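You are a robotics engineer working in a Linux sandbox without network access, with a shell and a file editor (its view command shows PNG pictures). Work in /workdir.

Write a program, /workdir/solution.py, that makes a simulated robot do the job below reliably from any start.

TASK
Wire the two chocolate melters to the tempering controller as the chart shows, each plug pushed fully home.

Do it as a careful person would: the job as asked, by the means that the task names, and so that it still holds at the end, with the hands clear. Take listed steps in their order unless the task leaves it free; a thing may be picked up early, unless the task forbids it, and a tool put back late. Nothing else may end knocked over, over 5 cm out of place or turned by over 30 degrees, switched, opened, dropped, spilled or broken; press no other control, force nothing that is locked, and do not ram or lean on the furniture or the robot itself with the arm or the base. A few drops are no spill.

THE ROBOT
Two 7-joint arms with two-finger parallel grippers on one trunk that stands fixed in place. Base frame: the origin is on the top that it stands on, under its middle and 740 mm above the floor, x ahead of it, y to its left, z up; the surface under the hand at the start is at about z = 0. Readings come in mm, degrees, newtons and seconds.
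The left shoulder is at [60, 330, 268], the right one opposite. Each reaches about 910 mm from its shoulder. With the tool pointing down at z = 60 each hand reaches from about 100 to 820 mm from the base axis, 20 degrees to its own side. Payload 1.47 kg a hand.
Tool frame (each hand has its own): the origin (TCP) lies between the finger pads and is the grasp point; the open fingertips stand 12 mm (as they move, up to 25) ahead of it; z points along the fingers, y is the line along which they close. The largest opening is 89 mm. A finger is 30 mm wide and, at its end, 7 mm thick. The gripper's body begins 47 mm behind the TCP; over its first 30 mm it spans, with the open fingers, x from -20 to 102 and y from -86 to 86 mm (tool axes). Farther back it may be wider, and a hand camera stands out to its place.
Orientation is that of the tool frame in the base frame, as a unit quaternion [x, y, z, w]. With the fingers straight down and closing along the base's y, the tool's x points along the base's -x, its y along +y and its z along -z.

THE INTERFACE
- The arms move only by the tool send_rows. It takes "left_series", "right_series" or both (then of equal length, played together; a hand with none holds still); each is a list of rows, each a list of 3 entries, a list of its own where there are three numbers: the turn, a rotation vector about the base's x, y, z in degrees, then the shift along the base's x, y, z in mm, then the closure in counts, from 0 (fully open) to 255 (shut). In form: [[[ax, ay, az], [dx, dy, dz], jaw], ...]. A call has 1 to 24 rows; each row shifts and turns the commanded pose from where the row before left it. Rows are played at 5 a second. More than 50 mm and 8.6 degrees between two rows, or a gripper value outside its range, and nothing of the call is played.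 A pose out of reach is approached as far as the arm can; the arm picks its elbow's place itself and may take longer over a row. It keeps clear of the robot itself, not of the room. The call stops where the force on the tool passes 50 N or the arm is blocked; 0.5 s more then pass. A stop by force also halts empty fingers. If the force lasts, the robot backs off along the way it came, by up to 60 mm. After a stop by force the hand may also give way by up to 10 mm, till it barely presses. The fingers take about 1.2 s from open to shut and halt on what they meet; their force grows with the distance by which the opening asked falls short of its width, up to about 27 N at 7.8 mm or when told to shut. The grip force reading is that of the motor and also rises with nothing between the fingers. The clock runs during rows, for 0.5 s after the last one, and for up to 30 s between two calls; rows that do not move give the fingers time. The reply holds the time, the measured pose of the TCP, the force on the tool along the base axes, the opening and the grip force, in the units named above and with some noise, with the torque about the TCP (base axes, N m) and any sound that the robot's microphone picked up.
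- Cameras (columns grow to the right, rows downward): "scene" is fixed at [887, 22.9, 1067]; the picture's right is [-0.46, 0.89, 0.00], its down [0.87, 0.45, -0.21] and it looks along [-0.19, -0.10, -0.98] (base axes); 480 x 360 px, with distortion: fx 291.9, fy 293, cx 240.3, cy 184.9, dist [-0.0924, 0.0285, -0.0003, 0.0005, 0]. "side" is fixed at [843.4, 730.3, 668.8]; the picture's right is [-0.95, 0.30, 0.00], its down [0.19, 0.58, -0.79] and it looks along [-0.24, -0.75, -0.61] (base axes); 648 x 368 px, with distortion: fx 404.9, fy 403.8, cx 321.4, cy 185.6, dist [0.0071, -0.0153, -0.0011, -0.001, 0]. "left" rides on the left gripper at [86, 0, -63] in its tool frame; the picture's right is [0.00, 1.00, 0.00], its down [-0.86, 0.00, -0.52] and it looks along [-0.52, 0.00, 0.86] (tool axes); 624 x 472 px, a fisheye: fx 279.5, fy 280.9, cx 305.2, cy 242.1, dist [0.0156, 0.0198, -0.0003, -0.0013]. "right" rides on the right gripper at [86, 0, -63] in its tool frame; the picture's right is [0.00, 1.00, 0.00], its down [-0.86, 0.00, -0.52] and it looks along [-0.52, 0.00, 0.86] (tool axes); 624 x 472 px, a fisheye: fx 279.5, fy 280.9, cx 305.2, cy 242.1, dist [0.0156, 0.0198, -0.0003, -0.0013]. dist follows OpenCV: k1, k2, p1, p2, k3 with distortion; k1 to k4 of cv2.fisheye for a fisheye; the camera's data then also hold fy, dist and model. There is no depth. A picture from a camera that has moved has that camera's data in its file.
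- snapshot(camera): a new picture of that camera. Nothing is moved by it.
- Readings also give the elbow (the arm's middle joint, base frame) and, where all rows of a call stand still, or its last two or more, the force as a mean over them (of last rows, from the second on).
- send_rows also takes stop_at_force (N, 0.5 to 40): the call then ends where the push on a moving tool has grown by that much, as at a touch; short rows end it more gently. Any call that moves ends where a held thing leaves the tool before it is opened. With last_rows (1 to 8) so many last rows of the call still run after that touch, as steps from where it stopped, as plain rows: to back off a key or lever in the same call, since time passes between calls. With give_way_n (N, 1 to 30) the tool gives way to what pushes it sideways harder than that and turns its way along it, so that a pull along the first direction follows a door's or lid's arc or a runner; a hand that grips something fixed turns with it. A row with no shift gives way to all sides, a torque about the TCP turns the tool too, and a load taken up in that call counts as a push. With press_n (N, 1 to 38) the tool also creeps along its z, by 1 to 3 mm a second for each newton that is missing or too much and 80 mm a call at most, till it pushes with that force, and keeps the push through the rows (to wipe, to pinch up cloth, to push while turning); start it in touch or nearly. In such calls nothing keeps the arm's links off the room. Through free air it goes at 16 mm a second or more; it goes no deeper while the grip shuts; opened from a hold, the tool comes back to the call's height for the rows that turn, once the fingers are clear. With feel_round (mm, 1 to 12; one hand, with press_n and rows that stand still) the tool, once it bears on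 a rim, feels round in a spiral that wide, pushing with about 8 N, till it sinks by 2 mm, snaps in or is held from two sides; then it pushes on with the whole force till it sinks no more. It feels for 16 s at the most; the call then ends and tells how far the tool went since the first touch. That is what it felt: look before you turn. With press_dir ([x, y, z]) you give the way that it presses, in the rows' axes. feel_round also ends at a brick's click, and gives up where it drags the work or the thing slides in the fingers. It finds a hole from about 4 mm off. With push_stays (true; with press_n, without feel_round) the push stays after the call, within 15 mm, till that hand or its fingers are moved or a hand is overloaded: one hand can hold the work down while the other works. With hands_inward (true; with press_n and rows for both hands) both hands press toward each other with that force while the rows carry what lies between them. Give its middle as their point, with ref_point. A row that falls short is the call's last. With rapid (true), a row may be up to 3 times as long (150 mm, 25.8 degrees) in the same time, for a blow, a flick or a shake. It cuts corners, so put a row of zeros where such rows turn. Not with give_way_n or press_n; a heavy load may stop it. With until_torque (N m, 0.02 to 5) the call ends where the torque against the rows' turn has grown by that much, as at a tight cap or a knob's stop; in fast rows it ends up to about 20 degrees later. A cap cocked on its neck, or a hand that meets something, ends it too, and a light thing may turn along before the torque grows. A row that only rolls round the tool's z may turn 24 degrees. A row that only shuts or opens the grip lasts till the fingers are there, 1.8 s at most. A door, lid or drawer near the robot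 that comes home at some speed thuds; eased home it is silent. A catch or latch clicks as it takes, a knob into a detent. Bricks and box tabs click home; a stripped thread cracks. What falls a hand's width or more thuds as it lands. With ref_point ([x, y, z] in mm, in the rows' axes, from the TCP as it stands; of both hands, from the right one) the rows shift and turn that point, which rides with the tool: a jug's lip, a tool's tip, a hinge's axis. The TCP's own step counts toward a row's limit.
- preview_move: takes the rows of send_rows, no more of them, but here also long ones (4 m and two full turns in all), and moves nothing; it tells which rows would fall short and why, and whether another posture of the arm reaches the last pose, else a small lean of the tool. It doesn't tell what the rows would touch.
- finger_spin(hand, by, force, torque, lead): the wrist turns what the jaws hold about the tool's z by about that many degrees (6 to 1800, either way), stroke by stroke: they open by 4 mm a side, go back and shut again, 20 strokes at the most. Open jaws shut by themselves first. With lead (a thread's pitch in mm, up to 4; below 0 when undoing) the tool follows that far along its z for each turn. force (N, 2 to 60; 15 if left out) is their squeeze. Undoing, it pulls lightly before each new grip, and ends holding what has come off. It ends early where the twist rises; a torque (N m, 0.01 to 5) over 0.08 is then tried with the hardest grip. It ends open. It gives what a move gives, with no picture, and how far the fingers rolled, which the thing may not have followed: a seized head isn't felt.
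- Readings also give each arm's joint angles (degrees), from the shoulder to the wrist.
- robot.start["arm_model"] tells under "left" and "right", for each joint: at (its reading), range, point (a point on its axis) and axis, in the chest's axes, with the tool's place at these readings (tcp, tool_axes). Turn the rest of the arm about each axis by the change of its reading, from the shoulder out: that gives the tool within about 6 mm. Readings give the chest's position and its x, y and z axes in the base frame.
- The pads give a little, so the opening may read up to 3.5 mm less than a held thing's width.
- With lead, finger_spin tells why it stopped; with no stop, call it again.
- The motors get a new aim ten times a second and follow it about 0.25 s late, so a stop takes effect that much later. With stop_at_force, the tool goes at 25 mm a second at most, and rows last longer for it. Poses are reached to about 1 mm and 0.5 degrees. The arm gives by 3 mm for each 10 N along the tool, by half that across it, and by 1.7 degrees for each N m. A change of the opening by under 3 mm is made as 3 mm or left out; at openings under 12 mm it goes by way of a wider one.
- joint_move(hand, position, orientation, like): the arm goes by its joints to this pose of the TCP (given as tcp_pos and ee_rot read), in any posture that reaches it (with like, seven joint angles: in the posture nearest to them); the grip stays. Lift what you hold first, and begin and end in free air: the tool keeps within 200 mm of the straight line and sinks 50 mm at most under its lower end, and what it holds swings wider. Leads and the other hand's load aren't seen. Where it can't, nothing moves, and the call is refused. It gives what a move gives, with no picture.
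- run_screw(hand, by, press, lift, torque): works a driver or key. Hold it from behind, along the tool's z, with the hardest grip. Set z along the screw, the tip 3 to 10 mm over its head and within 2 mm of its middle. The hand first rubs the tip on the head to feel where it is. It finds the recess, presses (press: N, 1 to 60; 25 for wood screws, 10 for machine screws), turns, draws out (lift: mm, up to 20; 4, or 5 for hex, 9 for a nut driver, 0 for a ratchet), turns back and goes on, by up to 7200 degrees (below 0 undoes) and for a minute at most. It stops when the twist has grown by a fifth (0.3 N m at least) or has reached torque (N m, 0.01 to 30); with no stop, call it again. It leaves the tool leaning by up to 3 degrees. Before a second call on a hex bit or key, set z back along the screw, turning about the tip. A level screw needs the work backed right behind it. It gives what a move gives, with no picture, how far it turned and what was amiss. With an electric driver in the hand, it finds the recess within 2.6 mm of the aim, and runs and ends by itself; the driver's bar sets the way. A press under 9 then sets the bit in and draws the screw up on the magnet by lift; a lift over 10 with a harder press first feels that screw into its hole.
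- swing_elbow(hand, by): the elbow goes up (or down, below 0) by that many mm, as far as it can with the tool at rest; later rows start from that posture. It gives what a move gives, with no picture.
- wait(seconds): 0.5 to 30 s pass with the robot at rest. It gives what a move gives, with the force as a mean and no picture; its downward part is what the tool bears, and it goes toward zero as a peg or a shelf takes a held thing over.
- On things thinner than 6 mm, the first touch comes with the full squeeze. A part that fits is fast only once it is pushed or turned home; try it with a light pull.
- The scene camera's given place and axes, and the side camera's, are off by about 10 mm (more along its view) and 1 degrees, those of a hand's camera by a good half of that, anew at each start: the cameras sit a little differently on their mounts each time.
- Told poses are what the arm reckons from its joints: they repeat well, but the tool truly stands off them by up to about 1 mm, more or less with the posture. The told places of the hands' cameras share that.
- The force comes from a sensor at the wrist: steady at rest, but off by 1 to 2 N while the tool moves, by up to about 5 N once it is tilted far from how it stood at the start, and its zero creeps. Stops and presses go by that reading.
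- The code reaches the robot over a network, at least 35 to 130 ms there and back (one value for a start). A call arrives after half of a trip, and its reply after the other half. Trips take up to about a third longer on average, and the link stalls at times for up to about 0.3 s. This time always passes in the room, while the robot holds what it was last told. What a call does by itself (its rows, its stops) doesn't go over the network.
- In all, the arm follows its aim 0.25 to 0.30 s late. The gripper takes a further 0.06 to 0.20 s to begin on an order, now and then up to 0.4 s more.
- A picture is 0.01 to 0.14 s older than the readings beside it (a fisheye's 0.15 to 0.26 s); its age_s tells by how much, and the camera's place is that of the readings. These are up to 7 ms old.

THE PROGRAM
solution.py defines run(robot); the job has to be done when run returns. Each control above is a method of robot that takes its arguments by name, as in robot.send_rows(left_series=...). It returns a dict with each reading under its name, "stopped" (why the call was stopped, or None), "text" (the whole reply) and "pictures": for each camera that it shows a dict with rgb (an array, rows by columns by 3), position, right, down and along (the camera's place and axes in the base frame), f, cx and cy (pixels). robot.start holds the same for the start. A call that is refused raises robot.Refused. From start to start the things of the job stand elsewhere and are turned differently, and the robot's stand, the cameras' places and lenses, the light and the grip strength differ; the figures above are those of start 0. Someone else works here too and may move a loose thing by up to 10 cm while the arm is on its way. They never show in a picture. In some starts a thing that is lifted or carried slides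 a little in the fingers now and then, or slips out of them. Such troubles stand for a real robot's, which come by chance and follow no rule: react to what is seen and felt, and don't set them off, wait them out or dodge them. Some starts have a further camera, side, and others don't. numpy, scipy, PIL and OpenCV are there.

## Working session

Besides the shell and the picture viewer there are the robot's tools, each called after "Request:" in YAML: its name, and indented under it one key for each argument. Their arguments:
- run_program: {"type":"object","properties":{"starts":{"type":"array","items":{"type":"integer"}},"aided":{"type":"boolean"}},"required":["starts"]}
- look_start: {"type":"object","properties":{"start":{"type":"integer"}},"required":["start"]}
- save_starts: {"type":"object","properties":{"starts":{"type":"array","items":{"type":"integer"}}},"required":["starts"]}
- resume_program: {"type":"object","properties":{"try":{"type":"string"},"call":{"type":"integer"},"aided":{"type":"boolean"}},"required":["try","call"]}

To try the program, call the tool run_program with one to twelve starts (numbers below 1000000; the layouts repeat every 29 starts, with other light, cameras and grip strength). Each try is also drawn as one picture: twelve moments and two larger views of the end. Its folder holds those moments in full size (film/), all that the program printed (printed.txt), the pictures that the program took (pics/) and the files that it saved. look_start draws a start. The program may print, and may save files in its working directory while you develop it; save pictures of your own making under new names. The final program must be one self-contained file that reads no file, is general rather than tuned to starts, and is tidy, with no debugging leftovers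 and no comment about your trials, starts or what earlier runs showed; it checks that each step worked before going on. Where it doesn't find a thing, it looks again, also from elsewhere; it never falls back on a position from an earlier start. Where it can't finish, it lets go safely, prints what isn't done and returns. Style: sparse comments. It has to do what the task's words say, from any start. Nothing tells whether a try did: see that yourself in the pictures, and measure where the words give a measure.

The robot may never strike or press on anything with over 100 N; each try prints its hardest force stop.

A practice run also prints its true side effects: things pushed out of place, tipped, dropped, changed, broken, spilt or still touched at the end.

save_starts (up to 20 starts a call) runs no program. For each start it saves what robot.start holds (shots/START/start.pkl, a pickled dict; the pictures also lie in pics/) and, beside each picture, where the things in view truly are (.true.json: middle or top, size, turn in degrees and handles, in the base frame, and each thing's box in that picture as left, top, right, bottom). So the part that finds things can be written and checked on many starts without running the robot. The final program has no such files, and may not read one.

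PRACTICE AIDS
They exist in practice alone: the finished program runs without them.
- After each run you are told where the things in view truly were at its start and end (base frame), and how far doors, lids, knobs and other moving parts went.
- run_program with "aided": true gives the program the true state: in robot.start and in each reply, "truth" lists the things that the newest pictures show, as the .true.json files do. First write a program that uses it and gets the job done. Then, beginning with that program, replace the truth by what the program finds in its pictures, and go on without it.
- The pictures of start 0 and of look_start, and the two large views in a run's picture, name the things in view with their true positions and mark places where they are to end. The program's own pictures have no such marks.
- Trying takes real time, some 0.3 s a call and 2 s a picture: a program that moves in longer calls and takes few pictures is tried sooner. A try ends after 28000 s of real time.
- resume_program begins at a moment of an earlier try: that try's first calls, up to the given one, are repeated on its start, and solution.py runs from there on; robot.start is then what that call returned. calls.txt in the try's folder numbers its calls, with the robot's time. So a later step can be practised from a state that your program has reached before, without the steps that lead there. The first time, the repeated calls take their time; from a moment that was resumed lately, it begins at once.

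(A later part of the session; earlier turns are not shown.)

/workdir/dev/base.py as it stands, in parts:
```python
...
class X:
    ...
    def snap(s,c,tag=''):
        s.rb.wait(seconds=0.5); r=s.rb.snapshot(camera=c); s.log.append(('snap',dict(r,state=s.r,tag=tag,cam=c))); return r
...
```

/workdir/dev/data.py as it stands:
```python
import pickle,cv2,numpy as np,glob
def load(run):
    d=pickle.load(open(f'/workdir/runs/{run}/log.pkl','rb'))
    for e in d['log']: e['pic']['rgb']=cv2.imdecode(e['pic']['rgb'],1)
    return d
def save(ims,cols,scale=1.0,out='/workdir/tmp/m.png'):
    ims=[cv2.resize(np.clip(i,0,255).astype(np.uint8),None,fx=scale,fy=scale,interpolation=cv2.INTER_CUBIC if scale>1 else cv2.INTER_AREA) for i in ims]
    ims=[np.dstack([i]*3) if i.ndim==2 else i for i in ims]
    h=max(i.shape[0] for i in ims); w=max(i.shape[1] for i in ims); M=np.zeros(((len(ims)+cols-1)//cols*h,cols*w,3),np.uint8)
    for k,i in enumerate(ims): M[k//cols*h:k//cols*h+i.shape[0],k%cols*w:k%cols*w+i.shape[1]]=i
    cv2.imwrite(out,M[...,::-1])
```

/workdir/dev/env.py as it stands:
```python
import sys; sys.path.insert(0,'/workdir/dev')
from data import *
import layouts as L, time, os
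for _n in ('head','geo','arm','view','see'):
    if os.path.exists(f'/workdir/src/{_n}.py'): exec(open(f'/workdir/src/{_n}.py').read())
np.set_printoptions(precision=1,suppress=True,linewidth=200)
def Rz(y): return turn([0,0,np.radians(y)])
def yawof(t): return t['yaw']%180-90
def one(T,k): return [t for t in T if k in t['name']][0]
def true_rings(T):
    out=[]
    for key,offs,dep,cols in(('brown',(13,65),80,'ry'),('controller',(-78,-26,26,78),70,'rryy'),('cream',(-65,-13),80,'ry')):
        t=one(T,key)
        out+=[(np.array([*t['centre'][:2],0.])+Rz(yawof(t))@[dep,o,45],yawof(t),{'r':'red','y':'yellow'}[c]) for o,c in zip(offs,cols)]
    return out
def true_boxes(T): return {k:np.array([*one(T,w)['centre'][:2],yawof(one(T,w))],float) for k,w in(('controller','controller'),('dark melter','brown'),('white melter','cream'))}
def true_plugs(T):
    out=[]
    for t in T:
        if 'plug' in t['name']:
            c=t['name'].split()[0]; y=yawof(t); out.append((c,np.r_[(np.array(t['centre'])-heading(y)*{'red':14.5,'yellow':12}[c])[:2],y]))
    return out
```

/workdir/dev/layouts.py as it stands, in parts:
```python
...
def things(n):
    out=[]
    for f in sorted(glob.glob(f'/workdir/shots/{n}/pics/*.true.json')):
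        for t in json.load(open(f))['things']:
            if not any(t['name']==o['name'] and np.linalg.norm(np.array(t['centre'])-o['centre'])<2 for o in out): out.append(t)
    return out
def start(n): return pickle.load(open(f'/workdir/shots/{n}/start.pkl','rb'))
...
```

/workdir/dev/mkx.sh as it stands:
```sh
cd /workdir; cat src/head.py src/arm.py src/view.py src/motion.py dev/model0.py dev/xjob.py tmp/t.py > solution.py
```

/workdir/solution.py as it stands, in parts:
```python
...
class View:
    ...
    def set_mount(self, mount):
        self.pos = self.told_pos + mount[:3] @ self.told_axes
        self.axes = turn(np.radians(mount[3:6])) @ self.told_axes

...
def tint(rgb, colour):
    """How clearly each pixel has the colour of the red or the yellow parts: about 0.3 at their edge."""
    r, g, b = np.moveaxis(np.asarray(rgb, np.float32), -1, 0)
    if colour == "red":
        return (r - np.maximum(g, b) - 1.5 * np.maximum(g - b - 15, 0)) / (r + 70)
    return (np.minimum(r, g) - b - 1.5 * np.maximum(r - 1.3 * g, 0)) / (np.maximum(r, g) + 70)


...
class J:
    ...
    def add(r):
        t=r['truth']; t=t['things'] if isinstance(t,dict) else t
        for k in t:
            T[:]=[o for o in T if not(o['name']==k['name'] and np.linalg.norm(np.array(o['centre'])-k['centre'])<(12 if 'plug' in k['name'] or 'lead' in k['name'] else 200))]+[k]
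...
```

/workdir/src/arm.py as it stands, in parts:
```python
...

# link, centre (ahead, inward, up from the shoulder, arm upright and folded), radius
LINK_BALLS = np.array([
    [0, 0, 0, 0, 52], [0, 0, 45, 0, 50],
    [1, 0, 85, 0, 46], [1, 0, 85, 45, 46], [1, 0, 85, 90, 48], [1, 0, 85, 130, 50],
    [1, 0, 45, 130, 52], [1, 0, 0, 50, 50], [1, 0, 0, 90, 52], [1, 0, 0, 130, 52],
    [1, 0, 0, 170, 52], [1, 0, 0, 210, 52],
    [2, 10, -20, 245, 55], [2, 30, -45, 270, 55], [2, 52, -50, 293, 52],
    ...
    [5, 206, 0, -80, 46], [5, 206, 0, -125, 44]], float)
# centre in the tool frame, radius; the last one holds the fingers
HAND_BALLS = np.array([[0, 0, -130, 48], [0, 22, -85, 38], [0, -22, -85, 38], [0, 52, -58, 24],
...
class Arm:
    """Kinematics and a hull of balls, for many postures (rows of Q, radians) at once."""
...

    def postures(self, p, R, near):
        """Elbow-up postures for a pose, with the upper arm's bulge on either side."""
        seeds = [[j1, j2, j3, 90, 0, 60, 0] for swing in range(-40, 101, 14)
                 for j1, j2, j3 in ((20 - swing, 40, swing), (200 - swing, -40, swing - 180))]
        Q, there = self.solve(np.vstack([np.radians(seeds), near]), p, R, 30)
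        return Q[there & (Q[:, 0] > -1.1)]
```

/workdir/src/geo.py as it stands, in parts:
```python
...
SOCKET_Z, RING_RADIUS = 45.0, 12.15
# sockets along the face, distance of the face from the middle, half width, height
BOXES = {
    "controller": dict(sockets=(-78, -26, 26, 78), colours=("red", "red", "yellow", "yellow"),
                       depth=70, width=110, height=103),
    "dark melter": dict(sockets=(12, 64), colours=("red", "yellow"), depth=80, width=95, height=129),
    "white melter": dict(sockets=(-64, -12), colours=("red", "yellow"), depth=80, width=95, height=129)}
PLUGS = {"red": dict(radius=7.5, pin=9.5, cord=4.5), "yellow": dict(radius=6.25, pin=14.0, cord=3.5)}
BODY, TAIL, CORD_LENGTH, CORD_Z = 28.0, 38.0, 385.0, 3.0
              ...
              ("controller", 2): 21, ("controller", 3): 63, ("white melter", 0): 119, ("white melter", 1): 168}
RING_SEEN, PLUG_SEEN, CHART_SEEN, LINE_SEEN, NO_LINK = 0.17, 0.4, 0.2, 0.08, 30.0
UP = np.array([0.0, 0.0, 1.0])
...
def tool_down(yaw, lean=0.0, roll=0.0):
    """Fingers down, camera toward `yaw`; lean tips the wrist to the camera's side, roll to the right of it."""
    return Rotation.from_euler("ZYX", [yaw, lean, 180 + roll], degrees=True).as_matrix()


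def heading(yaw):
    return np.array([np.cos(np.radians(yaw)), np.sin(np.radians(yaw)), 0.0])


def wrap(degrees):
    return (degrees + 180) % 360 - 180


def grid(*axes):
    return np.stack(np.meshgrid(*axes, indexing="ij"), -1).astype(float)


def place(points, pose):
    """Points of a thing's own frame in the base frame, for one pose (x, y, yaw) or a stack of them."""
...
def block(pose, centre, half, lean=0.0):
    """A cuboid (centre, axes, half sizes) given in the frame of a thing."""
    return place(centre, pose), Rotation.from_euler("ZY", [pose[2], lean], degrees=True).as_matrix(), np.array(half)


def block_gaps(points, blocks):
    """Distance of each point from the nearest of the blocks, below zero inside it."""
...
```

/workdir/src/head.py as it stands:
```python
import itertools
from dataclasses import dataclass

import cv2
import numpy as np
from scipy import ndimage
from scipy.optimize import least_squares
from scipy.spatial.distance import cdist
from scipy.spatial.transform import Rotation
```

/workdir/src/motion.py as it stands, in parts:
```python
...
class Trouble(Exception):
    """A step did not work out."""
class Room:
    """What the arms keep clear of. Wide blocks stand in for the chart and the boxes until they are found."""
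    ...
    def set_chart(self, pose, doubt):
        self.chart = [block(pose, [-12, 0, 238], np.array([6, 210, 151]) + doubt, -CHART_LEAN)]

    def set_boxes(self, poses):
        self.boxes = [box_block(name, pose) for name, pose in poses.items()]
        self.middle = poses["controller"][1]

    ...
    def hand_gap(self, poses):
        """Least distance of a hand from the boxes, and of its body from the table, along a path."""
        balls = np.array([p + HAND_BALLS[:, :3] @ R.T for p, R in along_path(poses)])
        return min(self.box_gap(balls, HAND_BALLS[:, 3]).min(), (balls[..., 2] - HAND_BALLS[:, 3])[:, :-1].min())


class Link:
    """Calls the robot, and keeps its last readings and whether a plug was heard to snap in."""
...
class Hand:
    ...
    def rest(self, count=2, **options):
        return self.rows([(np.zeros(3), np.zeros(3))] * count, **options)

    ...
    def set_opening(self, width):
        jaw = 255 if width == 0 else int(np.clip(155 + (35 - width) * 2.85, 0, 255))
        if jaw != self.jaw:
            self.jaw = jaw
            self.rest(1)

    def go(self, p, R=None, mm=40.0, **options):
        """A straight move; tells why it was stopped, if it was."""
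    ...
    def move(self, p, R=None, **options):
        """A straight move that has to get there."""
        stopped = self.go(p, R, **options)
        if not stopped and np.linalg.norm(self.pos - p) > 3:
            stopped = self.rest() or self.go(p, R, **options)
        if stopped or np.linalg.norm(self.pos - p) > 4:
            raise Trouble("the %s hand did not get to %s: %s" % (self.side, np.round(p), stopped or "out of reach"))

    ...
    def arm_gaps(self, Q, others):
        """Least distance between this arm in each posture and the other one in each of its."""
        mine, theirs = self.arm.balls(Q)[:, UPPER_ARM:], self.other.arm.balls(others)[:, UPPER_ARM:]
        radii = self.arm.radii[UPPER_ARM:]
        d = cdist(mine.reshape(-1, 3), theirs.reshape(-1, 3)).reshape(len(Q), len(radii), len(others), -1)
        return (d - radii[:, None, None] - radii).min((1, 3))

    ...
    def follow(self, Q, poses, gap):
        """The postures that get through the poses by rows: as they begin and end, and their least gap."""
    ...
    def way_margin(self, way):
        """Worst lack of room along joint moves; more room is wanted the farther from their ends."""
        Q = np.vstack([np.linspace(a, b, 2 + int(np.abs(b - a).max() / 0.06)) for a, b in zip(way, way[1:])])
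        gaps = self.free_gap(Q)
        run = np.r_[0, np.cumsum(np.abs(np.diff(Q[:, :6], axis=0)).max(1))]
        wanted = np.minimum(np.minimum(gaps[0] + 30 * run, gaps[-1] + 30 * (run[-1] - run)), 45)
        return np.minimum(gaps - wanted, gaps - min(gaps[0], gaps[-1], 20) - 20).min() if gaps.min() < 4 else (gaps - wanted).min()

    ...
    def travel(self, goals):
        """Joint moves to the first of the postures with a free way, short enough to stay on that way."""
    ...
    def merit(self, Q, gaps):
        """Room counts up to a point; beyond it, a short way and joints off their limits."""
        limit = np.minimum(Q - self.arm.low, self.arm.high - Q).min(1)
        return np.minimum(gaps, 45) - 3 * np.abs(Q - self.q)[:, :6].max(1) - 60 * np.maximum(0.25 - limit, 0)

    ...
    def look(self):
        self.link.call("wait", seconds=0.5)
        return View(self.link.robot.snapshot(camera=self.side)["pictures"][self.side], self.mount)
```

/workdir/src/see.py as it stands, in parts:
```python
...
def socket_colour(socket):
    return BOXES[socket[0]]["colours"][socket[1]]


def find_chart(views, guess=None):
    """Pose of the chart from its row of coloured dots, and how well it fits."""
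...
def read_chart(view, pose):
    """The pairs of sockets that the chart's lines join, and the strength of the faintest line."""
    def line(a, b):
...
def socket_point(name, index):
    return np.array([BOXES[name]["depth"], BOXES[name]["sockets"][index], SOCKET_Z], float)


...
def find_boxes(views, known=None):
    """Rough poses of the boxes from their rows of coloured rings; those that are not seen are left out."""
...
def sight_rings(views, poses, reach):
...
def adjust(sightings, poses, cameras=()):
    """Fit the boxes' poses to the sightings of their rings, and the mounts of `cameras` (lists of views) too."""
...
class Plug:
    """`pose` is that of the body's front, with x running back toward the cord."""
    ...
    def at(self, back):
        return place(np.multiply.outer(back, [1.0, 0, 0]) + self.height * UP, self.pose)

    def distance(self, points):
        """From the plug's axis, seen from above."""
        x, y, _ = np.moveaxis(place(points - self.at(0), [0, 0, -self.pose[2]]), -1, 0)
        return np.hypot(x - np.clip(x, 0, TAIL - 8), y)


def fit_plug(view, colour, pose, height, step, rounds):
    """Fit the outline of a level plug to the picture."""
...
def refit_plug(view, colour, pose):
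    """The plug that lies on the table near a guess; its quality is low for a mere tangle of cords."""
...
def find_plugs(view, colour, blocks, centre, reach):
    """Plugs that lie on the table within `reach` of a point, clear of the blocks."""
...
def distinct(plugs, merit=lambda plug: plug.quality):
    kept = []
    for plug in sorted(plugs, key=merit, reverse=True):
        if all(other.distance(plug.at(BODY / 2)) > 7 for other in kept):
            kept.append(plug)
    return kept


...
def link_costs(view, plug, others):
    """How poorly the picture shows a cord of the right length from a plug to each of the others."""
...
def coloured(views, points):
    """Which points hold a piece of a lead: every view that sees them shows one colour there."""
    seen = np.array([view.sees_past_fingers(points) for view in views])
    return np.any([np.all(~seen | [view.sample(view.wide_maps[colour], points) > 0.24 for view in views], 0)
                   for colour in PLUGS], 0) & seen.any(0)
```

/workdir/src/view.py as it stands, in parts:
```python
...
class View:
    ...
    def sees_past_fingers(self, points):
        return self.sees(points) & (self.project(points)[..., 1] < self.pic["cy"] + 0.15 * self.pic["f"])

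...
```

```bash
cd /workdir && python3 - <<'EOF'
m=open('src/motion.py').read()
i=m.index('        return np.minimum(gaps - wanted, gaps - min'); j=m.index('\n',i)
m=m[:i]+'        return (45 * (gaps - wanted) / np.maximum(wanted, 10)).min()'+m[j:]
open('src/motion.py','w').write(m)
g=open('src/geo.py').read()
g=g.replace('RING_SEEN, PLUG_SEEN, CHART_SEEN, LINE_SEEN, NO_LINK = 0.17, 0.4,','RING_SEEN, PLUG_SEEN, CHART_SEEN, LINE_SEEN, NO_LINK = 0.17, 0.3,')
g=g.replace('''# sockets along the face, distance of the face from the middle, half width, height
BOXES = {
    "controller": dict(sockets=(-78, -26, 26, 78), colours=("red", "red", "yellow", "yellow"),
                       depth=70, width=110, height=103),
    "dark melter": dict(sockets=(12, 64), colours=("red", "yellow"), depth=80, width=95, height=129),
    "white melter": dict(sockets=(-64, -12), colours=("red", "yellow"), depth=80, width=95, height=129)}
''','''# all from the box's middle: sockets along the face, the face, the sides, and the back rim that a hand may press on
MELTER = dict(colours=("red", "yellow"), depth=80, width=95, rim=66, height=129)
BOXES = {"controller": dict(sockets=(-78, -26, 26, 78), colours=("red", "red", "yellow", "yellow"),
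                            depth=70, width=110, rim=45, height=103),
         "dark melter": dict(MELTER, sockets=(12, 64)),
         "white melter": dict(MELTER, sockets=(-64, -12))}
''')
g=g.replace('''UP = np''','''WALL_DISTANCE, LEAST_GAP = 620.0, 8.0
FINGER_REACH, FINGER_HALF_WIDTH = 25.0, 15.0
UP = np''')
open('src/geo.py','w').write(g)
a=open('src/arm.py').read()
a=a.replace('''# centre in the tool frame''','''UPPER_ARM = np.count_nonzero(LINK_BALLS[:, 0] < 2)
# centre in the tool frame''')
open('src/arm.py','w').write(a)
EOF
cat > src/scene.py <<'EOF'
# ---------------------------------------------------------------- what is where

class Scene:
    """Looks with the hands' cameras and keeps track of the boxes and the plugs."""

    def __init__(self, hands, room):
        self.hands, self.room = hands, room
        self.boxes, self.views = {}, []
        self.leads = []     # pairs of sockets to be joined
        self.plugs = {}     # for each empty socket the loose plug that belongs in it
        self.entered = set()    # sockets with a plug in them
        self.home = set()   # those of them where it is known to be fully home

    def look_from(self, hand, p, R):
        try:
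            hand.reach(p, R)
        except Trouble as trouble:
            debug("  no look:", trouble)  #DBG
            return []
        return [hand.look()]

    def park(self, hand):
        hand.reach([540, self.room.middle + hand.outward * 430, 330], tool_down(0))

    def seat(self, socket, out=0.0):
        """A plug in a socket, or `out` in front of it."""
        pose = self.boxes[socket[0]]
        front = place(socket_point(*socket) + [out, 0, 0], pose)
        return Plug(socket_colour(socket), np.r_[front[:2], pose[2]], SOCKET_Z)

    def blocks(self):
        return self.room.boxes + [block(self.seat(socket).pose, [22, 0, SOCKET_Z], [24, 7, 7]) for socket in self.entered]

    def chart_views(self):
        for x, y, z, yaw, lean in ((440, 260, 375, 25, 35), (480, 170, 400, 10, 30), (460, 340, 350, 40, 40)):
            for hand in self.hands:
                for view in self.look_from(hand, [x, hand.outward * y, z], tool_down(hand.outward * yaw, lean)):
                    yield hand, view

    def table_views(self):
        """Rounds of pictures of the boxes' faces and of the table in front of them."""
        face = self.boxes["controller"][0] + BOXES["controller"]["depth"] if self.boxes else 510
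        left, right = self.hands
        for x, z, lean, spots in ((125, 255, -4, ((left, 240), (right, -240))),
                                  (130, 220, -18, ((right, -400), (left, 70))),
                                  (130, 220, -18, ((left, 400), (right, -70))),
                                  (110, 190, 5, ((right, -180), (left, 180)))):
            yield [(hand, view) for hand, y in spots
                   for view in self.look_from(hand, [min(face + x, 660), self.room.middle + y, z], tool_down(0, lean))]

    def get_bearings(self):
        """Find the chart and the boxes, calibrate the cameras on the sockets, and read the wiring."""
        more_charts, charts, fits = self.chart_views(), [], []
        for hand, view in more_charts:
            charts.append((hand, view))
            fits.append(find_chart([view]))
            if len(fits) >= 2 and max(fit[1] for fit in fits) > CHART_SEEN:
                break
        else:
            raise Trouble("the chart was not found")
        chart = max(fits, key=lambda fit: fit[1])[0]
        self.room.set_chart(chart, 6)

        shots = []
        for more in self.table_views():
            shots += more
            boxes = find_boxes([view for _, view in shots]) if shots else {}
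            if len(boxes) == len(BOXES):
                break
        else:
            raise Trouble("the melters and the controller were not all found")
        self.boxes = boxes
        self.room.set_boxes(boxes)
        self.calibrate(shots)

        for hand, view in charts:
            view.set_mount(hand.mount)
        chart = find_chart([view for _, view in charts], chart)[0]
        self.room.set_chart(chart, 0)
        for _, view in itertools.chain(charts, more_charts):
            self.leads, clearness = read_chart(view, find_chart([view], chart)[0])
            if clearness > LINE_SEEN:
                debug("chart", chart, self.leads, clearness)  #DBG
                return
        self.leads = []
        raise Trouble("the chart could not be read")

    def calibrate(self, shots):
        face = self.boxes["controller"][0] + BOXES["controller"]["depth"]
        for hand in self.hands:
            self.park(hand.other)
            for x, y, z, yaw, lean in ((130, 130, 230, 0, 0), (90, 210, 150, 45, 0), (90, 80, 150, -45, 0), (70, 130, 110, 0, 15)):
                p = [face + x, self.room.middle + hand.outward * y, z]
                shots += [(hand, view) for view in self.look_from(hand, p, tool_down(hand.outward * yaw, lean))]
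        cameras = [[view for owner, view in shots if owner is hand] for hand in self.hands]
        for reach in (20, 6):
            sightings = sight_rings([view for _, view in shots], self.boxes, reach)
            self.boxes, mounts, errors = adjust(sightings, self.boxes, cameras)
        debug("calibrated", len(errors), np.median(errors), mounts, self.boxes)  #DBG
        if np.count_nonzero(errors < 2) < 16:
            raise Trouble("the sockets were not seen well enough")
        for hand, mount in zip(self.hands, mounts):
            hand.mount = mount
        self.room.set_boxes(self.boxes)

    def survey(self):
        """Look at the table afresh, and from elsewhere while something is missing or in doubt."""
        self.views, found = [], {colour: [] for colour in PLUGS}
        for hand in self.hands:
            hand.set_opening(89)
        for shots in self.table_views():
            views = [view for _, view in shots]
            self.views += views
            if not views:
                continue
            sure = self.locate_boxes()
            self.entered = {socket for socket in self.entered if shows_plug(self.views, self.seat(socket))}
            self.home &= self.entered
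            plugs = {}
            for colour in PLUGS:
                if any(socket_colour(socket) == colour for socket in self.empty_sockets()):
                    for view in views:
                        found[colour] += [(plug, np.linalg.norm(plug.at(0) - view.pos))
                                          for plug in find_plugs(view, colour, self.blocks(), view.pos, 380)]
                    ranges = dict(found[colour])
                    choice, margin = self.sort_plugs(colour, distinct(ranges, lambda p: p.quality - ranges[p] / 600))
                    plugs.update(choice)
                    sure &= margin > 2 and all(choice.values())
            if sure:
                break
        if not self.views:
            raise Trouble("the table could not be looked at")
        self.plugs = plugs
        debug_survey(self)  #DBG

    def locate_boxes(self):
        def sight(poses):
            sightings = sight_rings(self.views, poses, 12)
            return sightings, [name for name in BOXES if len({s[2] for s in sightings if s[1] == name}) < 2]

        poses = self.boxes
        sightings, lost = sight(poses)
        if lost:
            poses = {**poses, **{name: pose for name, pose in find_boxes(self.views, poses).items() if name in lost}}
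            sightings, lost = sight(poses)
        fitted = adjust(sightings, poses)[0] if sightings else {}
        for name, pose in fitted.items():
            points = [socket_point(name, index) for index in (0, -1)]
            if name not in lost and np.abs(place(points, pose) - place(points, self.boxes[name])).max() > 2:
                debug("  box moved", name, self.boxes[name], pose)  #DBG
                self.boxes[name] = pose
        self.room.set_boxes(self.boxes)
        return not any(socket[0] in lost for socket in self.empty_sockets())

    def empty_sockets(self):
        return [socket for lead in self.leads for socket in lead if socket not in self.entered]

    def sort_plugs(self, colour, found):
        """Which plug goes to which socket, so that each lead joins a pair; and by how much that pairing wins."""
        sockets = [socket for socket in self.empty_sockets() if socket_colour(socket) == colour]
        leads = [lead for lead in self.leads if set(lead) & set(sockets)]
        seated = {socket: self.seat(socket) for lead in leads for socket in lead if socket in self.entered}
        found = found[:len(sockets) + 2]
        ends = found + list(seated.values())
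        links = np.zeros((len(ends), len(ends)))
        if len(leads) > 1 or len(found) != len(sockets):
            for i, end in enumerate(ends):
                near = sorted(self.views, key=lambda view: np.linalg.norm(view.pos - end.at(100)))[:3]
                links[i] = np.min([link_costs(view, end, ends) for view in near], 0)
        links = np.minimum(links, links.T)

        def cost(plugs, lead):
            a, b = (plugs[socket] for socket in lead)
            total = links[ends.index(a), ends.index(b)] if a and b else NO_LINK / 2
            before = [self.plugs[socket] for socket in lead if self.plugs.get(socket)]
            if a and b and not self.plugs:
                total += min(abs(wrap(a.pose[2] - b.pose[2])) / 10, 2)
                total += min(abs((a.at(0) - b.at(0)) @ heading(a.pose[2])) / 15, 2)
            for socket in lead:
                plug = plugs[socket]
                if plug and socket in sockets:
                    total += (np.linalg.norm(plug.at(0) - self.seat(socket).at(0)) / 300) ** 2
                    total += 20 * max(0.55 - plug.quality, 0)
                    total += min([np.linalg.norm(plug.at(0) - old.at(0)) / 30 for old in before] + [3])
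            return total

        pairings = {}
        for choice in itertools.permutations(found + [None] * min(len(sockets), 2 + len(sockets) - len(found)), len(sockets)):
            plugs = {**seated, **dict(zip(sockets, choice))}
            key = frozenset(frozenset(plugs[socket] for socket in lead) for lead in leads)
            total = sum(cost(plugs, lead) for lead in leads)
            if total < pairings.get(key, (np.inf,))[0]:
                pairings[key] = total, dict(zip(sockets, choice))
        ranked = sorted(pairings.values(), key=lambda entry: entry[0]) + [(np.inf, None)]
        debug("  sorted", colour, len(found), "of", len(sockets), np.array([r[0] for r in ranked[:3]]), [round(p.quality, 2) for p in found])  #DBG
        return ranked[0][1], ranked[1][0] - ranked[0][0]

    def look_again(self, hand, plug):
        """The plug as the hand above it sees it now."""
        view = hand.look()
        self.views.append(view)
        seen = refit_plug(view, plug.colour, fit_plug(view, plug.colour, plug.pose, plug.height, 2.4, 1)[0])
        debug_hover(self, plug, seen)  #DBG
        if seen.quality < PLUG_SEEN or np.linalg.norm(seen.at(BODY / 2) - plug.at(BODY / 2)) > 10:
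            raise Trouble("the %s plug is not where it was" % plug.colour)
        return seen
EOF
cat >> src/see.py <<'EOF'


def shows_plug(views, plug):
    """Whether most views show a plug's colour all along the rear of its body."""
    points = plug.at(np.arange(16, BODY + 3, 2.0))
    votes = [np.median(view.tint(plug.colour, points)) > 0.22 for view in views if view.sees_past_fingers(points).all()]
    return 2 * sum(votes) >= len(votes)
EOF
cat > src/job.py <<'EOF'
# ---------------------------------------------------------------- planning

@dataclass
class Grip:
    """How a hand takes a plug: how far behind its front, with what lean, and how far turned off its axis."""
    hand: Hand
    back: float = 23.0
    lean: float = 3.0
    skew: float = 0.0

    def pose(self, plug):
        lean = np.radians(self.lean)
        tips = plug.height - PLUGS[plug.colour]["radius"] + 1.3
        z = tips + FINGER_REACH * np.cos(lean) + FINGER_HALF_WIDTH * abs(np.sin(lean))
        return np.r_[plug.at(self.back)[:2], z], tool_down(plug.pose[2] + self.skew, self.lean)

    def above(self, plug):
        p, R = self.pose(plug)
        return p - 80 * R[:, 2] + (PLUGS[plug.colour]["radius"] - plug.height) * UP, R

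    def opening(self, plug):
        skew = np.radians(self.skew)
        return 13 + 2 * PLUGS[plug.colour]["radius"] / abs(np.cos(skew)) + 2 * FINGER_HALF_WIDTH * abs(np.tan(skew))

    def way_down(self, plug):
        p, R = self.above(plug)
        entry = [(p + 80 * UP, R)] if self.hand.room.hand_gap([(p, R)]) < 40 or plug.height > 20 else []
        return entry + [(p, R), self.pose(plug)]

    def laying(self, spot):
        """The pose that lays the gripped plug down, with the hand upright again."""
        p, R = Grip(self.hand, self.back, skew=180 * round(self.skew / 180)).pose(spot)
        return p + 22 * abs(np.sin(np.radians(self.lean - 3))) * UP, R

    def clutter(self, views, plug):
        """How much of other cords and plugs lies where the fingers would go."""
        p, half = self.pose(plug)[0], self.opening(plug) / 2 + 8
        zone = grid(np.arange(-16, 17, 2), np.arange(-half, half + 1, 2), [CORD_Z, 16, 30]).reshape(-1, 3)
        zone = place(zone, [*p[:2], plug.pose[2] + self.skew])
        return np.count_nonzero(coloured(views, zone[plug.distance(zone) > PLUGS[plug.colour]["radius"] + 3.5]))


@dataclass
class Plan:
    """A grip, the postures to start it from (best first), and a spot if the plug is only to be laid elsewhere."""
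    grip: Grip
    postures: np.ndarray
    spot: Plug = None


class Planner:
    """Finds grips and postures for bringing a plug into one socket."""

    def __init__(self, scene, socket):
        self.scene, self.socket, self.room = scene, socket, scene.room
        self.holds = {hand: self.find_holds(hand) for hand in scene.hands}

    def find_holds(self, hand):
        """Postures in which shut fingers press on the box behind the socket: above it, on it, their gap and cost."""
        name, index = self.socket
        box, pose, found = BOXES[name], self.scene.boxes[name], [(np.zeros((0, 7)),) * 2 + (np.zeros(0),) * 2]
        for offset, roll, facing in itertools.product((0, -35, 35, -70, 70), (0, 15, 30, 45), (1, -1)):
            along = box["sockets"][index] + offset
            R = tool_down(pose[2] + 90 - 90 * facing, 0, -facing * hand.outward * roll)
            p = place([-box["rim"], along, box["height"]], pose) - FINGER_REACH * R[:, 2]
            if abs(along) < box["width"] - 25:
                postures = hand.arm.postures(p + 60 * UP, R, hand.q)
                above, down, gaps = hand.follow(postures, [(p + 60 * UP, R), (p, R)], hand.room_gap)
                found.append((above, down, gaps, np.full(len(gaps), abs(offset) / 10 + roll / 20)))
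        return [np.concatenate(part) for part in zip(*found)]

    def hold_gaps(self, hand, Q):
        """The room that each hold of the other hand has, for each posture of this one."""
        above, down, gaps, _ = self.holds[hand.other]
        return np.minimum(np.minimum(hand.arm_gaps(Q, above), hand.arm_gaps(Q, down)), gaps)

    def way_in(self, grip):
        """Over the other leads, down in front of the socket, and home."""
        pin = PLUGS[socket_colour(self.socket)]["pin"]
        return [grip.above(self.scene.seat(self.socket, pin + 30)), grip.pose(self.scene.seat(self.socket, pin + 9)),
                grip.pose(self.scene.seat(self.socket))]

    def insertion(self, plug, clutter=None):
        best = (-np.inf, None)
        for back, hand in itertools.product((23, 30), self.scene.hands):
            grip = Grip(hand, back)
            path, way_in = grip.way_down(plug), self.way_in(grip)
            if plug.height < 20:
                path += [grip.above(plug), way_in[0]]
            if (best[1] and back > best[1].grip.back or not len(self.holds[hand.other][0]) or self.room.hand_gap(path) < 4
                    or clutter is not None and grip.clutter(self.scene.views, plug) > clutter):
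                continue
            Q, end, gaps = hand.follow(hand.arm.postures(*path[0], hand.q), path + way_in[1:], hand.room_gap)
            if len(Q):
                gaps = np.minimum(gaps, self.hold_gaps(hand, end).max(1))
                merits = np.where(gaps > LEAST_GAP, hand.merit(Q, gaps) + hand.merit(end, gaps), -np.inf)
                if merits.max() > best[0]:
                    best = merits.max(), Plan(grip, Q[np.argsort(-merits)[:np.isfinite(merits).sum()]])
                    debug("  plan", hand.side, back, gaps[merits.argmax()].round(), merits.max().round())  #DBG
        return best[1]

    def spots(self):
        """Places on the table to lay the plug, the clearest and nearest to the socket first."""
        seat = self.scene.seat(self.socket)
        offsets = grid(np.arange(50, 190, 20), np.arange(-240, 241, 24), [0, -35, 35, -70, 70, 180]).reshape(-1, 3)
        poses = np.c_[place(offsets, seat.pose)[:, :2], seat.pose[2] + offsets[:, 2]]
        zone = place(grid(np.arange(-14, 56, 3), np.arange(-27, 28, 3), [CORD_Z]).reshape(-1, 3), poses)
        costs = (coloured(self.scene.views, zone).sum(1) / 3 + np.hypot(offsets[:, 0] - 70, offsets[:, 1]) / 100
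                 + np.abs(offsets[:, 2]) / 50)
        clear = block_gaps(zone, self.room.boxes).min(1) > 25
        for other in set(next(lead for lead in self.scene.leads if self.socket in lead)) & self.scene.entered:
            tails = place([TAIL, 0, 0], poses)
            clear &= np.linalg.norm(tails - self.scene.seat(other).at(TAIL), axis=1) < 0.75 * CORD_LENGTH
        return [Plug(seat.colour, poses[k], PLUGS[seat.colour]["radius"]) for k in np.argsort(costs) if clear[k]]

    def shift(self, plug, clutter=None):
        """A way to lay an awkward plug where it can be taken for the socket."""
        spots, usable = self.spots()[:60], {}
        ways = itertools.product((3, -15, 18, -30, -45), (0, -20, 20, -40, 40), (0, 180), (14, 26, 4))
        for lean, skew, flip, back in sorted(ways, key=lambda w: abs(w[0]) + abs(w[1]) + w[2] / 4 + abs(w[3] - 14)):
            for hand in sorted(self.scene.hands, key=lambda hand: -hand.outward * plug.pose[1]):
                grip = Grip(hand, back, lean, skew + flip)
                path = grip.way_down(plug) + [grip.above(plug)]
                if (not hand.arm.may_reach(*grip.above(plug)) or self.room.hand_gap(path) < 4
                        or clutter is not None and grip.clutter(self.scene.views, plug) > clutter):
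                    continue
                Q, lifted, first = hand.follow(hand.arm.postures(*path[0], hand.q), path, hand.room_gap)
                for spot in spots if len(Q) else []:
                    p, R = grip.laying(spot)
                    way = [path[-1], (p + 70 * UP, R), (p, R)]
                    if usable.get(spot, True) and hand.arm.may_reach(*way[1]) and self.room.hand_gap(way) > 10:
                        starts, _, gaps = hand.follow(Q, path + way[1:], hand.room_gap)
                        if len(starts) and (usable.get(spot) or usable.setdefault(spot, bool(self.insertion(spot)))):
                            return Plan(grip, starts[np.argsort(-hand.merit(starts, gaps))], spot)
        return None

    def plan(self, plug, clutter=None):
        plan = self.insertion(plug, clutter)
        return plan or (self.shift(plug, clutter) if plug.height < 20 else None)


# ---------------------------------------------------------------- the job

class Job:
    def __init__(self, robot):
        self.link, self.room = Link(robot), Room()
        self.hands = left, right = [Hand(self.link, self.room, side) for side in ("left", "right")]
        left.other, right.other = right, left
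        self.scene = Scene(self.hands, self.room)
        self.tries = collections.Counter()

    def run(self):
        for hand in self.hands:
            hand.go(np.r_[hand.pos[:2] + [40, 0], 470])
        self.scene.get_bearings()
        for _ in range(40):
            self.scene.survey()
            socket = self.next_socket()
            if socket is None:
                return
            self.tries[socket] += 1
            debug("==", socket, self.link.state["time_s"])  #DBG
            try:
                self.connect(socket)
            except Trouble as trouble:
                print("%s, socket %d: %s" % (socket[0], socket[1] + 1, trouble))
                self.let_go()

    def next_socket(self):
        """Finish a lead that is begun; else take the one whose loop will lie on the fewest loose plugs."""
        scene = self.scene

        def covers(lead):
            a, b = (scene.seat(socket).at(TAIL)[:2] for socket in lead)
            out, radius = heading(scene.boxes["controller"][2])[:2], np.linalg.norm(b - a) / 2
            angles = np.linspace(0, np.pi, 30)[:, None]
            bow = (a + b) / 2 + (a - b) / 2 * np.cos(angles) + out * radius * np.sin(angles)
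            loop = np.vstack([np.linspace(end, end + out * (CORD_LENGTH - np.pi * radius) / 2, 8) for end in (a, b)]
                             + [bow + out * (CORD_LENGTH - np.pi * radius) / 2])
            others = [plug.at(20)[:2] for socket, plug in scene.plugs.items() if plug and socket not in lead]
            return np.maximum(1 - cdist(others, loop).min(1) / 50, 0).sum() if others else 0

        def rank(entry):
            socket, other = entry
            mate = scene.plugs.get(other)
            span = np.linalg.norm(scene.seat(socket).at(0) - mate.at(0)) if mate else 0
            return (self.tries[socket] // 3, socket not in scene.entered, other not in scene.entered,
                    round(covers(sorted(entry)), 3), socket[0] == other[0], -span)

        wanted = [(socket, other) for lead in scene.leads for socket, other in (lead, lead[::-1])
                  if socket not in scene.home and self.tries[socket] < 9
                  and (socket in scene.entered or scene.plugs.get(socket))]
        return min(wanted, key=rank)[0] if wanted else None

    def connect(self, socket):
        scene, planner = self.scene, Planner(self.scene, socket)
        plug = scene.seat(socket, 6) if socket in scene.entered else scene.plugs[socket]
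        plan = planner.plan(plug)
        for attempt in range(3):
            if plan is None:
                raise Trouble("the %s plug cannot be reached" % plug.colour)
            debug("  grip", plan.grip.hand.side, plan.grip.back, plan.grip.lean, plan.grip.skew, plug.pose, plan.spot and plan.spot.pose)  #DBG
            self.hover(plan, plug, socket)
            if socket in scene.entered:
                break
            plug = scene.look_again(plan.grip.hand, plug)
            debug("  clutter", plan.grip.clutter(scene.views, plug))  #DBG
            if plan.grip.clutter(scene.views, plug) <= 4 or attempt == 2:
                break
            clearer = planner.plan(plug, 4)
            if clearer is None:
                break
            plan = clearer
            self.rise(plan.grip.hand)
            self.rise(plan.grip.hand.other)
        self.take(plan.grip, plug)
        if plan.spot:
            self.lay_down(plan.grip, plan.spot)
            return
        try:
            self.insert(plan.grip, planner)
        except Trouble:
            self.rise(plan.grip.hand.other)
            self.give_back(plan.grip, plug, socket)
            raise

    def hover(self, plan, plug, socket):
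        hand = plan.grip.hand
        self.scene.park(hand.other)
        hand.set_opening(plan.grip.opening(plug))
        hand.travel(plan.postures)
        hand.move(*plan.grip.above(plug))

    def take(self, grip, plug):
        hand, (p, R) = grip.hand, grip.pose(plug)
        hand.move(p - 32 * R[:, 2], R, mm=25)
        stopped = hand.go(p, R, mm=5, stop_at_force=6)
        if stopped and hand.pos[2] > p[2] + 3.5:
            raise Trouble("the fingers met something over the plug")
        if stopped:
            hand.shift(0.7 * UP)
        hand.set_opening(0)
        hand.rest()
        if not self.holds_plug(hand, plug.colour):
            raise Trouble("the fingers closed to %.1f mm, not on the plug alone" % hand.width)
        if plug.height < 20:
            hand.move(*grip.above(plug), mm=10, stop_at_force=8)

    def holds_plug(self, hand, colour):
        return -3.5 < hand.width - 2 * PLUGS[colour]["radius"] < 1.5

    def lay_down(self, grip, spot):
        hand, (p, R) = grip.hand, grip.laying(spot)
        hand.move(p + 70 * UP, R, mm=10, stop_at_force=8)
        hand.go(p + 1.5 * UP, R, mm=5, stop_at_force=4)
        hand.set_opening(30)
        self.rise(hand)

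    def give_back(self, grip, plug, socket):
        """After a failed try, lay the plug on the table again unless it is in the socket or lost."""
        hand = grip.hand
        if socket not in self.scene.entered and self.holds_plug(hand, plug.colour):
            hand.go(hand.pos + 20 * heading(self.scene.seat(socket).pose[2]), mm=5, stop_at_force=15)
            hand.go(np.r_[hand.pos[:2], grip.above(plug)[0][2]], mm=10, stop_at_force=8)
            self.lay_down(grip, plug)

    def insert(self, grip, planner):
        hand, socket = grip.hand, planner.socket
        seat = self.scene.seat(socket)
        over, ready, home = planner.way_in(grip)
        if socket not in self.scene.entered:
            hand.move(*over, mm=10, stop_at_force=8)
            hand.move(*ready, mm=10, stop_at_force=6)
        self.hold_box(hand.other, planner)
        self.link.snapped = False
        if socket not in self.scene.entered:
            self.find_hole(hand, seat, ready, home[0])
            self.scene.entered.add(socket)
        self.push_home(hand, heading(seat.pose[2]), home[0])
        self.scene.home.add(socket)
        hand.set_opening(30)
        hand.go(hand.pos + 8 * heading(seat.pose[2]) + 45 * UP, mm=15)
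        self.rise(hand.other)
        self.rise(hand)

    def hold_box(self, hand, planner):
        above, _, _, costs = planner.holds[hand]
        gaps = planner.hold_gaps(hand.other, hand.other.q[None])[0]
        if gaps.max() < LEAST_GAP:
            raise Trouble("there is no room to hold the box")
        merits = np.where(gaps >= LEAST_GAP, hand.merit(above, gaps) - costs, -np.inf)
        debug("  hold", gaps[merits.argmax()].round(), gaps.max().round(), costs[merits.argmax()])  #DBG
        hand.set_opening(0)
        hand.travel(above[np.argsort(-merits)[:np.isfinite(merits).sum()]])
        top = hand.pos - 60 * UP
        hand.move(top + 14 * UP, mm=20)
        hand.rest()
        if not hand.go(top - 10 * UP, mm=4, stop_at_force=5):
            raise Trouble("the box is not under the holding hand")
        hand.rest(8, press_n=25, press_dir=[0, 0, -1], push_stays=True)

    def find_hole(self, hand, seat, ready, home):
        """Bring the pin into the socket's hole, feeling round for it where it meets the face."""
        out, pin = heading(seat.pose[2]), PLUGS[seat.colour]["pin"]
        side = np.cross(UP, out)
        for offset in (0 * UP, 5 * UP, -5 * UP, 5 * side, -5 * side):
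            hand.go(ready[0] + offset, ready[1], mm=5)
            hand.rest()
            if not self.holds_plug(hand, seat.colour):
                raise Trouble("the plug slipped out of the fingers")
            hand.go(home + offset - 3 * out, ready[1], mm=3, stop_at_force=3)
            touch = (hand.pos - home) @ out
            debug("  touch", touch, pin)  #DBG
            if self.link.snapped or touch < pin - 4:
                return
            hand.rest(3, press_n=6, press_dir=(-out).tolist(), feel_round=7)
            left = (hand.pos - home) @ out
            debug("  felt", left, place(hand.pos - home, [0, 0, -seat.pose[2]]))  #DBG
            if self.link.snapped or left < min(touch - 2.5, pin):
                return
            hand.go(hand.pos + 10 * out, mm=5)
        raise Trouble("the socket's hole was not found")

    def push_home(self, hand, out, home):
        """Push straight in, step by step and giving way to side forces, until the plug snaps home."""
        hand.rest()
        push = hand.force @ out
        for _ in range(30):
            if self.link.snapped or push > 44 or (hand.pos - home) @ out < -9:
                break
            across = hand.force - push * out
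            hand.shift(-1.2 * out + np.clip(0.08 * across, -1, 1) - 0.3 * UP * (push > 3))
            push = hand.force @ out
        debug("  pushed", self.link.snapped, push, (hand.pos - home) @ out, hand.force)  #DBG
        hand.shift(0.11 * max(push, 0) * out)
        if not self.link.snapped and not self.withstands_pull(hand, out):
            raise Trouble("the plug did not go home")

    def withstands_pull(self, hand, out):
        before = hand.pos
        hand.rest(4, press_n=3, press_dir=out.tolist())
        return (hand.pos - before) @ out < 3

    def rise(self, hand):
        if hand.pos[2] < 185 or hand.force[2] > 10:
            hand.go(np.r_[hand.pos[:2], max(hand.pos[2] + 50, 190 if self.room.hand_gap([(hand.pos, hand.rot)]) < 60 else 120)], mm=20)

    def let_go(self):
        for hand in self.hands:
            if hand.jaw == 255 and hand.width > 2 or hand.pos[2] < 100:
                hand.set_opening(max(30, hand.width + 10))
            self.rise(hand)


def run(robot):
    job = Job(robot)
    debug_start(job)  #DBG
    try:
        job.run()
    except Trouble as trouble:
        print("Stopped:", trouble)
        job.let_go()
    undone = [socket for lead in job.scene.leads for socket in lead if socket not in job.scene.home]
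    if not job.scene.leads:
        print("Not done: nothing is wired.")
    for name, index in undone:
        print("Not done: no plug is home in socket %d of the %s." % (index + 1, name))
    debug_end(job)  #DBG
EOF
cat > dev/dbg.py <<'EOF'
import time, pickle, traceback
np.set_printoptions(precision=1, suppress=True, linewidth=220)
DBG = dict(T=[], t0=time.time(), calls=0, log=[])
def debug(*a):
    s = " ".join("%.2f" % x if isinstance(x, (float, np.floating)) else str(x) for x in a)
    print(s)
def debug_call(link, name, k):
    r = link.state; DBG["calls"] += 1
    h = "left" if "left_series" in k or k.get("hand") == "left" else "right"
    extra = [l for l in r["text"].split("\n") if l.startswith("heard") or "leant" in l or "short" in l]
    if name == "wait": return
    open("trace.txt", "a").write("%d %s %s t%.0f %s F%s w%s q%s %s %s %s\n" % (DBG["calls"], name, h, r["time_s"], r[h + "_tcp_pos"], r[h + "_wrist_force"], r[h + "_width"], np.round(r[h + "_joint angles"]), {a: b for a, b in k.items() if a in ("stop_at_force", "press_n", "feel_round")}, (r["stopped"] or "")[:110], extra))
    if any("leant" in l or "thud" in l for l in extra) or r["stopped"] and "as was asked" not in r["stopped"] and "sank" not in r["stopped"]: print("  !!", name, h, r["time_s"], r["stopped"], extra)
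def debug_start(job):
    robot = job.link.robot; snap = robot.snapshot
    class R:
        def __getattr__(s, n): return getattr(robot, n)
        def snapshot(s, **k):
            r = snap(**k); DBG["calls"] += 1
            t = r.get("truth")
            if t is not None: DBG["T"] = DBG["T"][-1:] + [t["things"] if isinstance(t, dict) else t]
            p = dict(r["pictures"][k["camera"]]); p["rgb"] = cv2.imencode(".png", p["rgb"])[1]
            DBG["log"].append(dict(call=DBG["calls"], side=k["camera"], pic=p, truth=t, mount=[h.mount for h in job.hands if h.side == k["camera"]][0], boxes=dict(job.scene.boxes), entered=set(job.scene.entered)))
            return r
    job.link.robot = R()
def true_err(plug):
    best = None
    for T in DBG["T"]:
        for t in T:
            if t["name"] == plug.colour + " plug":
                d = np.array(t["centre"]) - plug.at({"red": 14.5, "yellow": 12}[plug.colour])
                if best is None or np.linalg.norm(d) < np.linalg.norm(best[:3]): best = np.r_[d, (t["yaw"] - 90 - plug.pose[2] + 90) % 180 - 90]
    return "" if best is None else "err %s" % best.round()
def debug_survey(scene):
    print("survey call", DBG["calls"], "views", len(scene.views), "home", len(scene.home), "entered", len(scene.entered), "real %.0f" % (time.time() - DBG["t0"]), "cpu %.0f" % time.process_time())
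    print("   ", " | ".join("%s%d %s" % (s[0][0], s[1], p.pose.round() if p else None) + (" BAD" + true_err(p) if p and DBG["T"] and np.abs(np.array(true_err(p)[5:-1].split() or [0], float)).max() > 5 else "") for s, p in scene.plugs.items()))
def debug_hover(scene, plug, seen):
    print("  hover", seen.pose, "q%.2f" % seen.quality, "moved", (seen.pose - plug.pose), true_err(seen))
def debug_end(job):
    print("END home", len(job.scene.home), "tries", sum(job.tries.values()), "calls", DBG["calls"], "t", job.link.state["time_s"], "real %.0f" % (time.time() - DBG["t0"]))
    pickle.dump(dict(log=DBG["log"]), open("log.pkl", "wb"))
EOF
python3 - <<'EOF'
a=open('/workdir/src/arm.py').read()
a=a.replace('''    def postures(''','''    def may_reach(self, p, R):
        """A quick bound: the last joint has to lie within the arm's length of the shoulder."""
        return np.linalg.norm(p + R @ self.wrist - self.points[1]) < self.length

    def postures(''')
open('/workdir/src/arm.py','w').write(a)
h=open('/workdir/src/head.py').read().replace('import itertools','import collections\nimport itertools')
open('/workdir/src/head.py','w').write(h)
EOF
cat > mk.sh <<'EOF'
cd /workdir
python3 - "$1" <<'PY'
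import sys
parts=[open('src/%s.py'%n).read().strip('\n') for n in 'head geo arm view see motion scene job'.split()]
s=parts[0]+'\n\n'+'\n\n\n'.join(parts[1:])+'\n'
if sys.argv[1]=='final': s=''.join(l for l in s.splitlines(True) if '#DBG' not in l)
else: s+='\n\n'+open('dev/dbg.py').read()
open('solution.py','w').write(s)
PY
EOF
cat > tmp/c2.py <<'EOF'
exec(open('/workdir/dev/env.py').read())
s=L.start(0); A=Arm(s,'right'); print(np.degrees(A.low),np.degrees(A.high)); print(A.points); print((A.points-A.tcp)@A.tool)
rng=np.random.default_rng(0); Q=rng.uniform(A.low,A.high,(200000,7)); R,t=A.links(Q)
for k in (5,6):
    w=R[:,k]@A.points[k]+t[:,k]; print(k,np.linalg.norm(w-A.points[1],axis=1).max())
EOF
python3 tmp/c2.py
```

```text
[-172. -113. -172.    0. -172.  -92. -172.] [172. 115. 172. 178. 172. 175. 172.]
[[  60.2 -330.   268. ]
 [  60.2 -330.   268. ]
 [ -13.1 -456.7  521.8]
 [  25.8 -431.   545.9]
 [ 299.5 -212.6  572.7]
 [ 299.5 -212.6  572.7]
 [ 356.6 -162.7  475.6]]
[[ 296.  -167.1   58.5]
 [ 296.  -167.1   58.5]
 [ 369.8 -294.1 -195. ]
 [ 330.9 -268.4 -219.2]
 [  57.2  -50.  -246.7]
 [  57.2  -50.  -246.7]
 [  -0.    -0.  -149.8]]
5 648.8749616089527
6 772.0592030389555
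```

```bash
cd /workdir && python3 - <<'EOF'
a=open('/workdir/src/arm.py').read()
a=a.replace('''        """A quick bound: the last joint has to lie within the arm's length of the shoulder."""
        return np.linalg.norm(p + R @ self.wrist - self.points[1]) < self.length''','''        """A quick bound: the wrist has to lie within the arm's length of the shoulder."""
        return np.linalg.norm(p - WRIST_BACK * R[:, 2] - self.points[1]) < ARM_LENGTH''')
a=a.replace('''# link, centre (ahead''','''ARM_LENGTH, WRIST_BACK = 722.0, 247.0
# link, centre (ahead''')
a=a.replace('''        seeds = [[j1''','''        if not self.may_reach(p, R):
            return np.zeros((0, 7))
        seeds = [[j1''')
open('/workdir/src/arm.py','w').write(a)
EOF
bash mk.sh dev; cat > dev/plantest.py <<'EOF'
import sys; sys.path.insert(0,'/workdir/dev')
exec(open('/workdir/dev/env.py').read()); exec(open('/workdir/solution.py').read())
debug=lambda *a:None
class Fake:
    Refused=KeyError
def setup(n):
    T=L.things(n); r=Fake(); r.start=L.start(n); j=Job(r); sc=j.scene
    if n in (20,21): T=load(f'011_start{n}')['T']
    sc.boxes=true_boxes(T); j.room.set_boxes(sc.boxes); c=one(T,'chart'); j.room.set_chart(np.array([*c['centre'][:2],yawof(c)]),0)
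    sc.leads=[(('dark melter',0),('controller',0)),(('white melter',0),('controller',1)),(('dark melter',1),('controller',2)),(('white melter',1),('controller',3))]
    return j,T
if __name__=='__main__':
  coloured=lambda views,p:np.zeros(p.shape[:-1],bool)
  for n in map(int,sys.argv[1:]):
    j,T=setup(n); sc=j.scene; line=[]; t0=time.time()
    for col in PLUGS:
        P=sorted([Plug(c,q,PLUGS[c]['radius']) for c,q in true_plugs(T) if c==col],key=lambda p:p.pose[1])
        S=[s for l in sc.leads if socket_colour(l[0])==col for s in sorted(l,key=lambda s:sc.seat(s).pose[1])]
        for p,s in zip(P,S):
            t1=time.time(); pl=Planner(sc,s); plan=pl.plan(p)
            line.append('NONE%s'%p.pose.round() if plan is None else plan.grip.hand.side[0]+('' if plan.spot is None else '[%d,%d:l%d s%d->%s %.0fs]'%(*p.pose[:2],plan.grip.lean,plan.grip.skew,plan.spot.pose.round().astype(int),time.time()-t1)))
    print(n,' '.join(line),'%.0fs'%(time.time()-t0),flush=True)
EOF
(timeout 550 python3 dev/plantest.py $(seq 0 2 28) > tmp/p0.txt 2>&1 &) ; timeout 550 python3 dev/plantest.py $(seq 1 2 27) > tmp/p1.txt 2>&1; sleep 20; sort -n tmp/p0.txt tmp/p1.txt
```

```text
0 r r r l[610,81:l-15 s0->[570 146   0] 1s] r l[559,137:l3 s0->[574  71   1] 2s] l l 11s
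1 r r r r r r l[719,194:l3 s0->[552  53  -1] 1s] l 9s
2 r NONE[ 720. -179.   31.] l[623,-150:l-15 s0->[620 -51   0] 3s] l NONE[618.   9.   4.] l l l 21s
3 r NONE[ 599. -401.   15.] NONE[ 629. -178.    7.] l r[646,-60:l-30 s0->[ 603 -374   -5] 2s] l l l 40s
4 r r r NONE[612.  58. -24.] r[633,117:l-15 s0->[573 -95   6] 1s] r[542,198:l-30 s140->[610  77   0] 6s] l[592,262:l-15 s20->[570 153 -35] 11s] l 28s
5 r[501,-414:l3 s0->[ 621 -262    9] 1s] r r r[574,-102:l-15 s0->[577  79   4] 3s] r[595,-16:l3 s0->[ 569 -193    9] 1s] l[576,132:l3 s0->[562  47   5] 2s] l l 13s
6 r r r l[635,-54:l3 s0->[577 159  -7] 2s] r l l l 10s
7 r r r l[652,-58:l-15 s0->[575 132 -12] 1s] l[622,0:l-15 s0->[ 565 -115    4] 1s] l l l 9s
8 r r r r[687,-7:l-15 s0->[616  13  -3] 1s] r[713,-102:l3 s0->[ 628 -226    5] 1s] l l l 9s
9 r r r r[547,56:l3 s0->[564 153  -1] 1s] r[617,99:l-15 s0->[585 -86   5] 1s] l l l 10s
10 r r r r[600,-25:l3 s0->[560 144 -11] 1s] r[652,74:l-15 s0->[ 573 -143    1] 1s] l l l 10s
11 r r r r[621,-38:l3 s0->[578 119   2] 1s] r l[669,188:l3 s0->[558  53   5] 2s] l l 10s
12 r r r l l[584,10:l3 s0->[ 572 -141    5] 1s] l[712,91:l3 s0->[551   4   3] 1s] l l 9s
13 r r r[651,-114:l3 s0->[599 -86   0] 2s] l l[661,-13:l3 s0->[ 575 -123    3] 1s] l l l 10s
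14 r r l l l[587,72:l3 s0->[ 589 -104   -2] 2s] l l l[758,288:l-15 s0->[592 260   6] 2s] 10s
15 r r r l[599,38:l18 s40->[586 241  -2] 3s] r l l l 12s
16 r r l l NONE[644. -21.  14.] l l l 15s
17 r r r l[623,-10:l-15 s0->[639 281  -9] 6s] l[645,51:l-15 s0->[597 -34   4] 1s] l[740,150:l-15 s0->[619  68   4] 1s] l l 15s
18 r r r r r r[692,96:l-15 s0->[597 -15  -4] 1s] r[627,151:l-15 s0->[601  37  -4] 1s] l 9s
19 r r r l r l l l 9s
20 r r r l[655,-58:l-15 s0->[633 135  -2] 1s] r[671,-14:l-15 s0->[ 666 -235  -17] 1s] l l[774,191:l-15 s0->[624  59   1] 1s] l 10s
21 r r[745,-289:l3 s0->[ 616 -162   -5] 1s] r r[617,-105:l3 s0->[600  96   0] 1s] r[693,-38:l-15 s0->[ 661 -245   -1] 1s] l l l 10s
22 r r r l[622,36:l-15 s-40->[580 238 -13] 3s] r[643,100:l-15 s0->[569 -91   0] 1s] l l l 10s
23 r r r r[614,-77:l3 s0->[577 139  -2] 1s] r l[612,144:l3 s0->[570  69  -2] 2s] l l 11s
24 r NONE[ 567. -255.   -9.] l[606,-212:l-15 s-20->[586 -65  -5] 2s] l[632,-64:l3 s0->[573 131  -9] 1s] NONE[571.   3. -15.] l l l 19s
25 r[729,-190:l3 s0->[ 576 -123    8] 1s] r r l r[587,61:l3 s0->[569 -72   8] 1s] l l l 7s
26 r r[685,-228:l3 s0->[ 592 -172    1] 1s] r[574,-226:l18 s0->[ 571 -120    1] 6s] l l[612,-22:l3 s0->[ 566 -151    1] 1s] l l l 14s
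27 r r r l[621,-73:l-30 s0->[610 235   1] 2s] r[631,-7:l-30 s0->[ 570 -196  -35] 2s] l l l 11s
```

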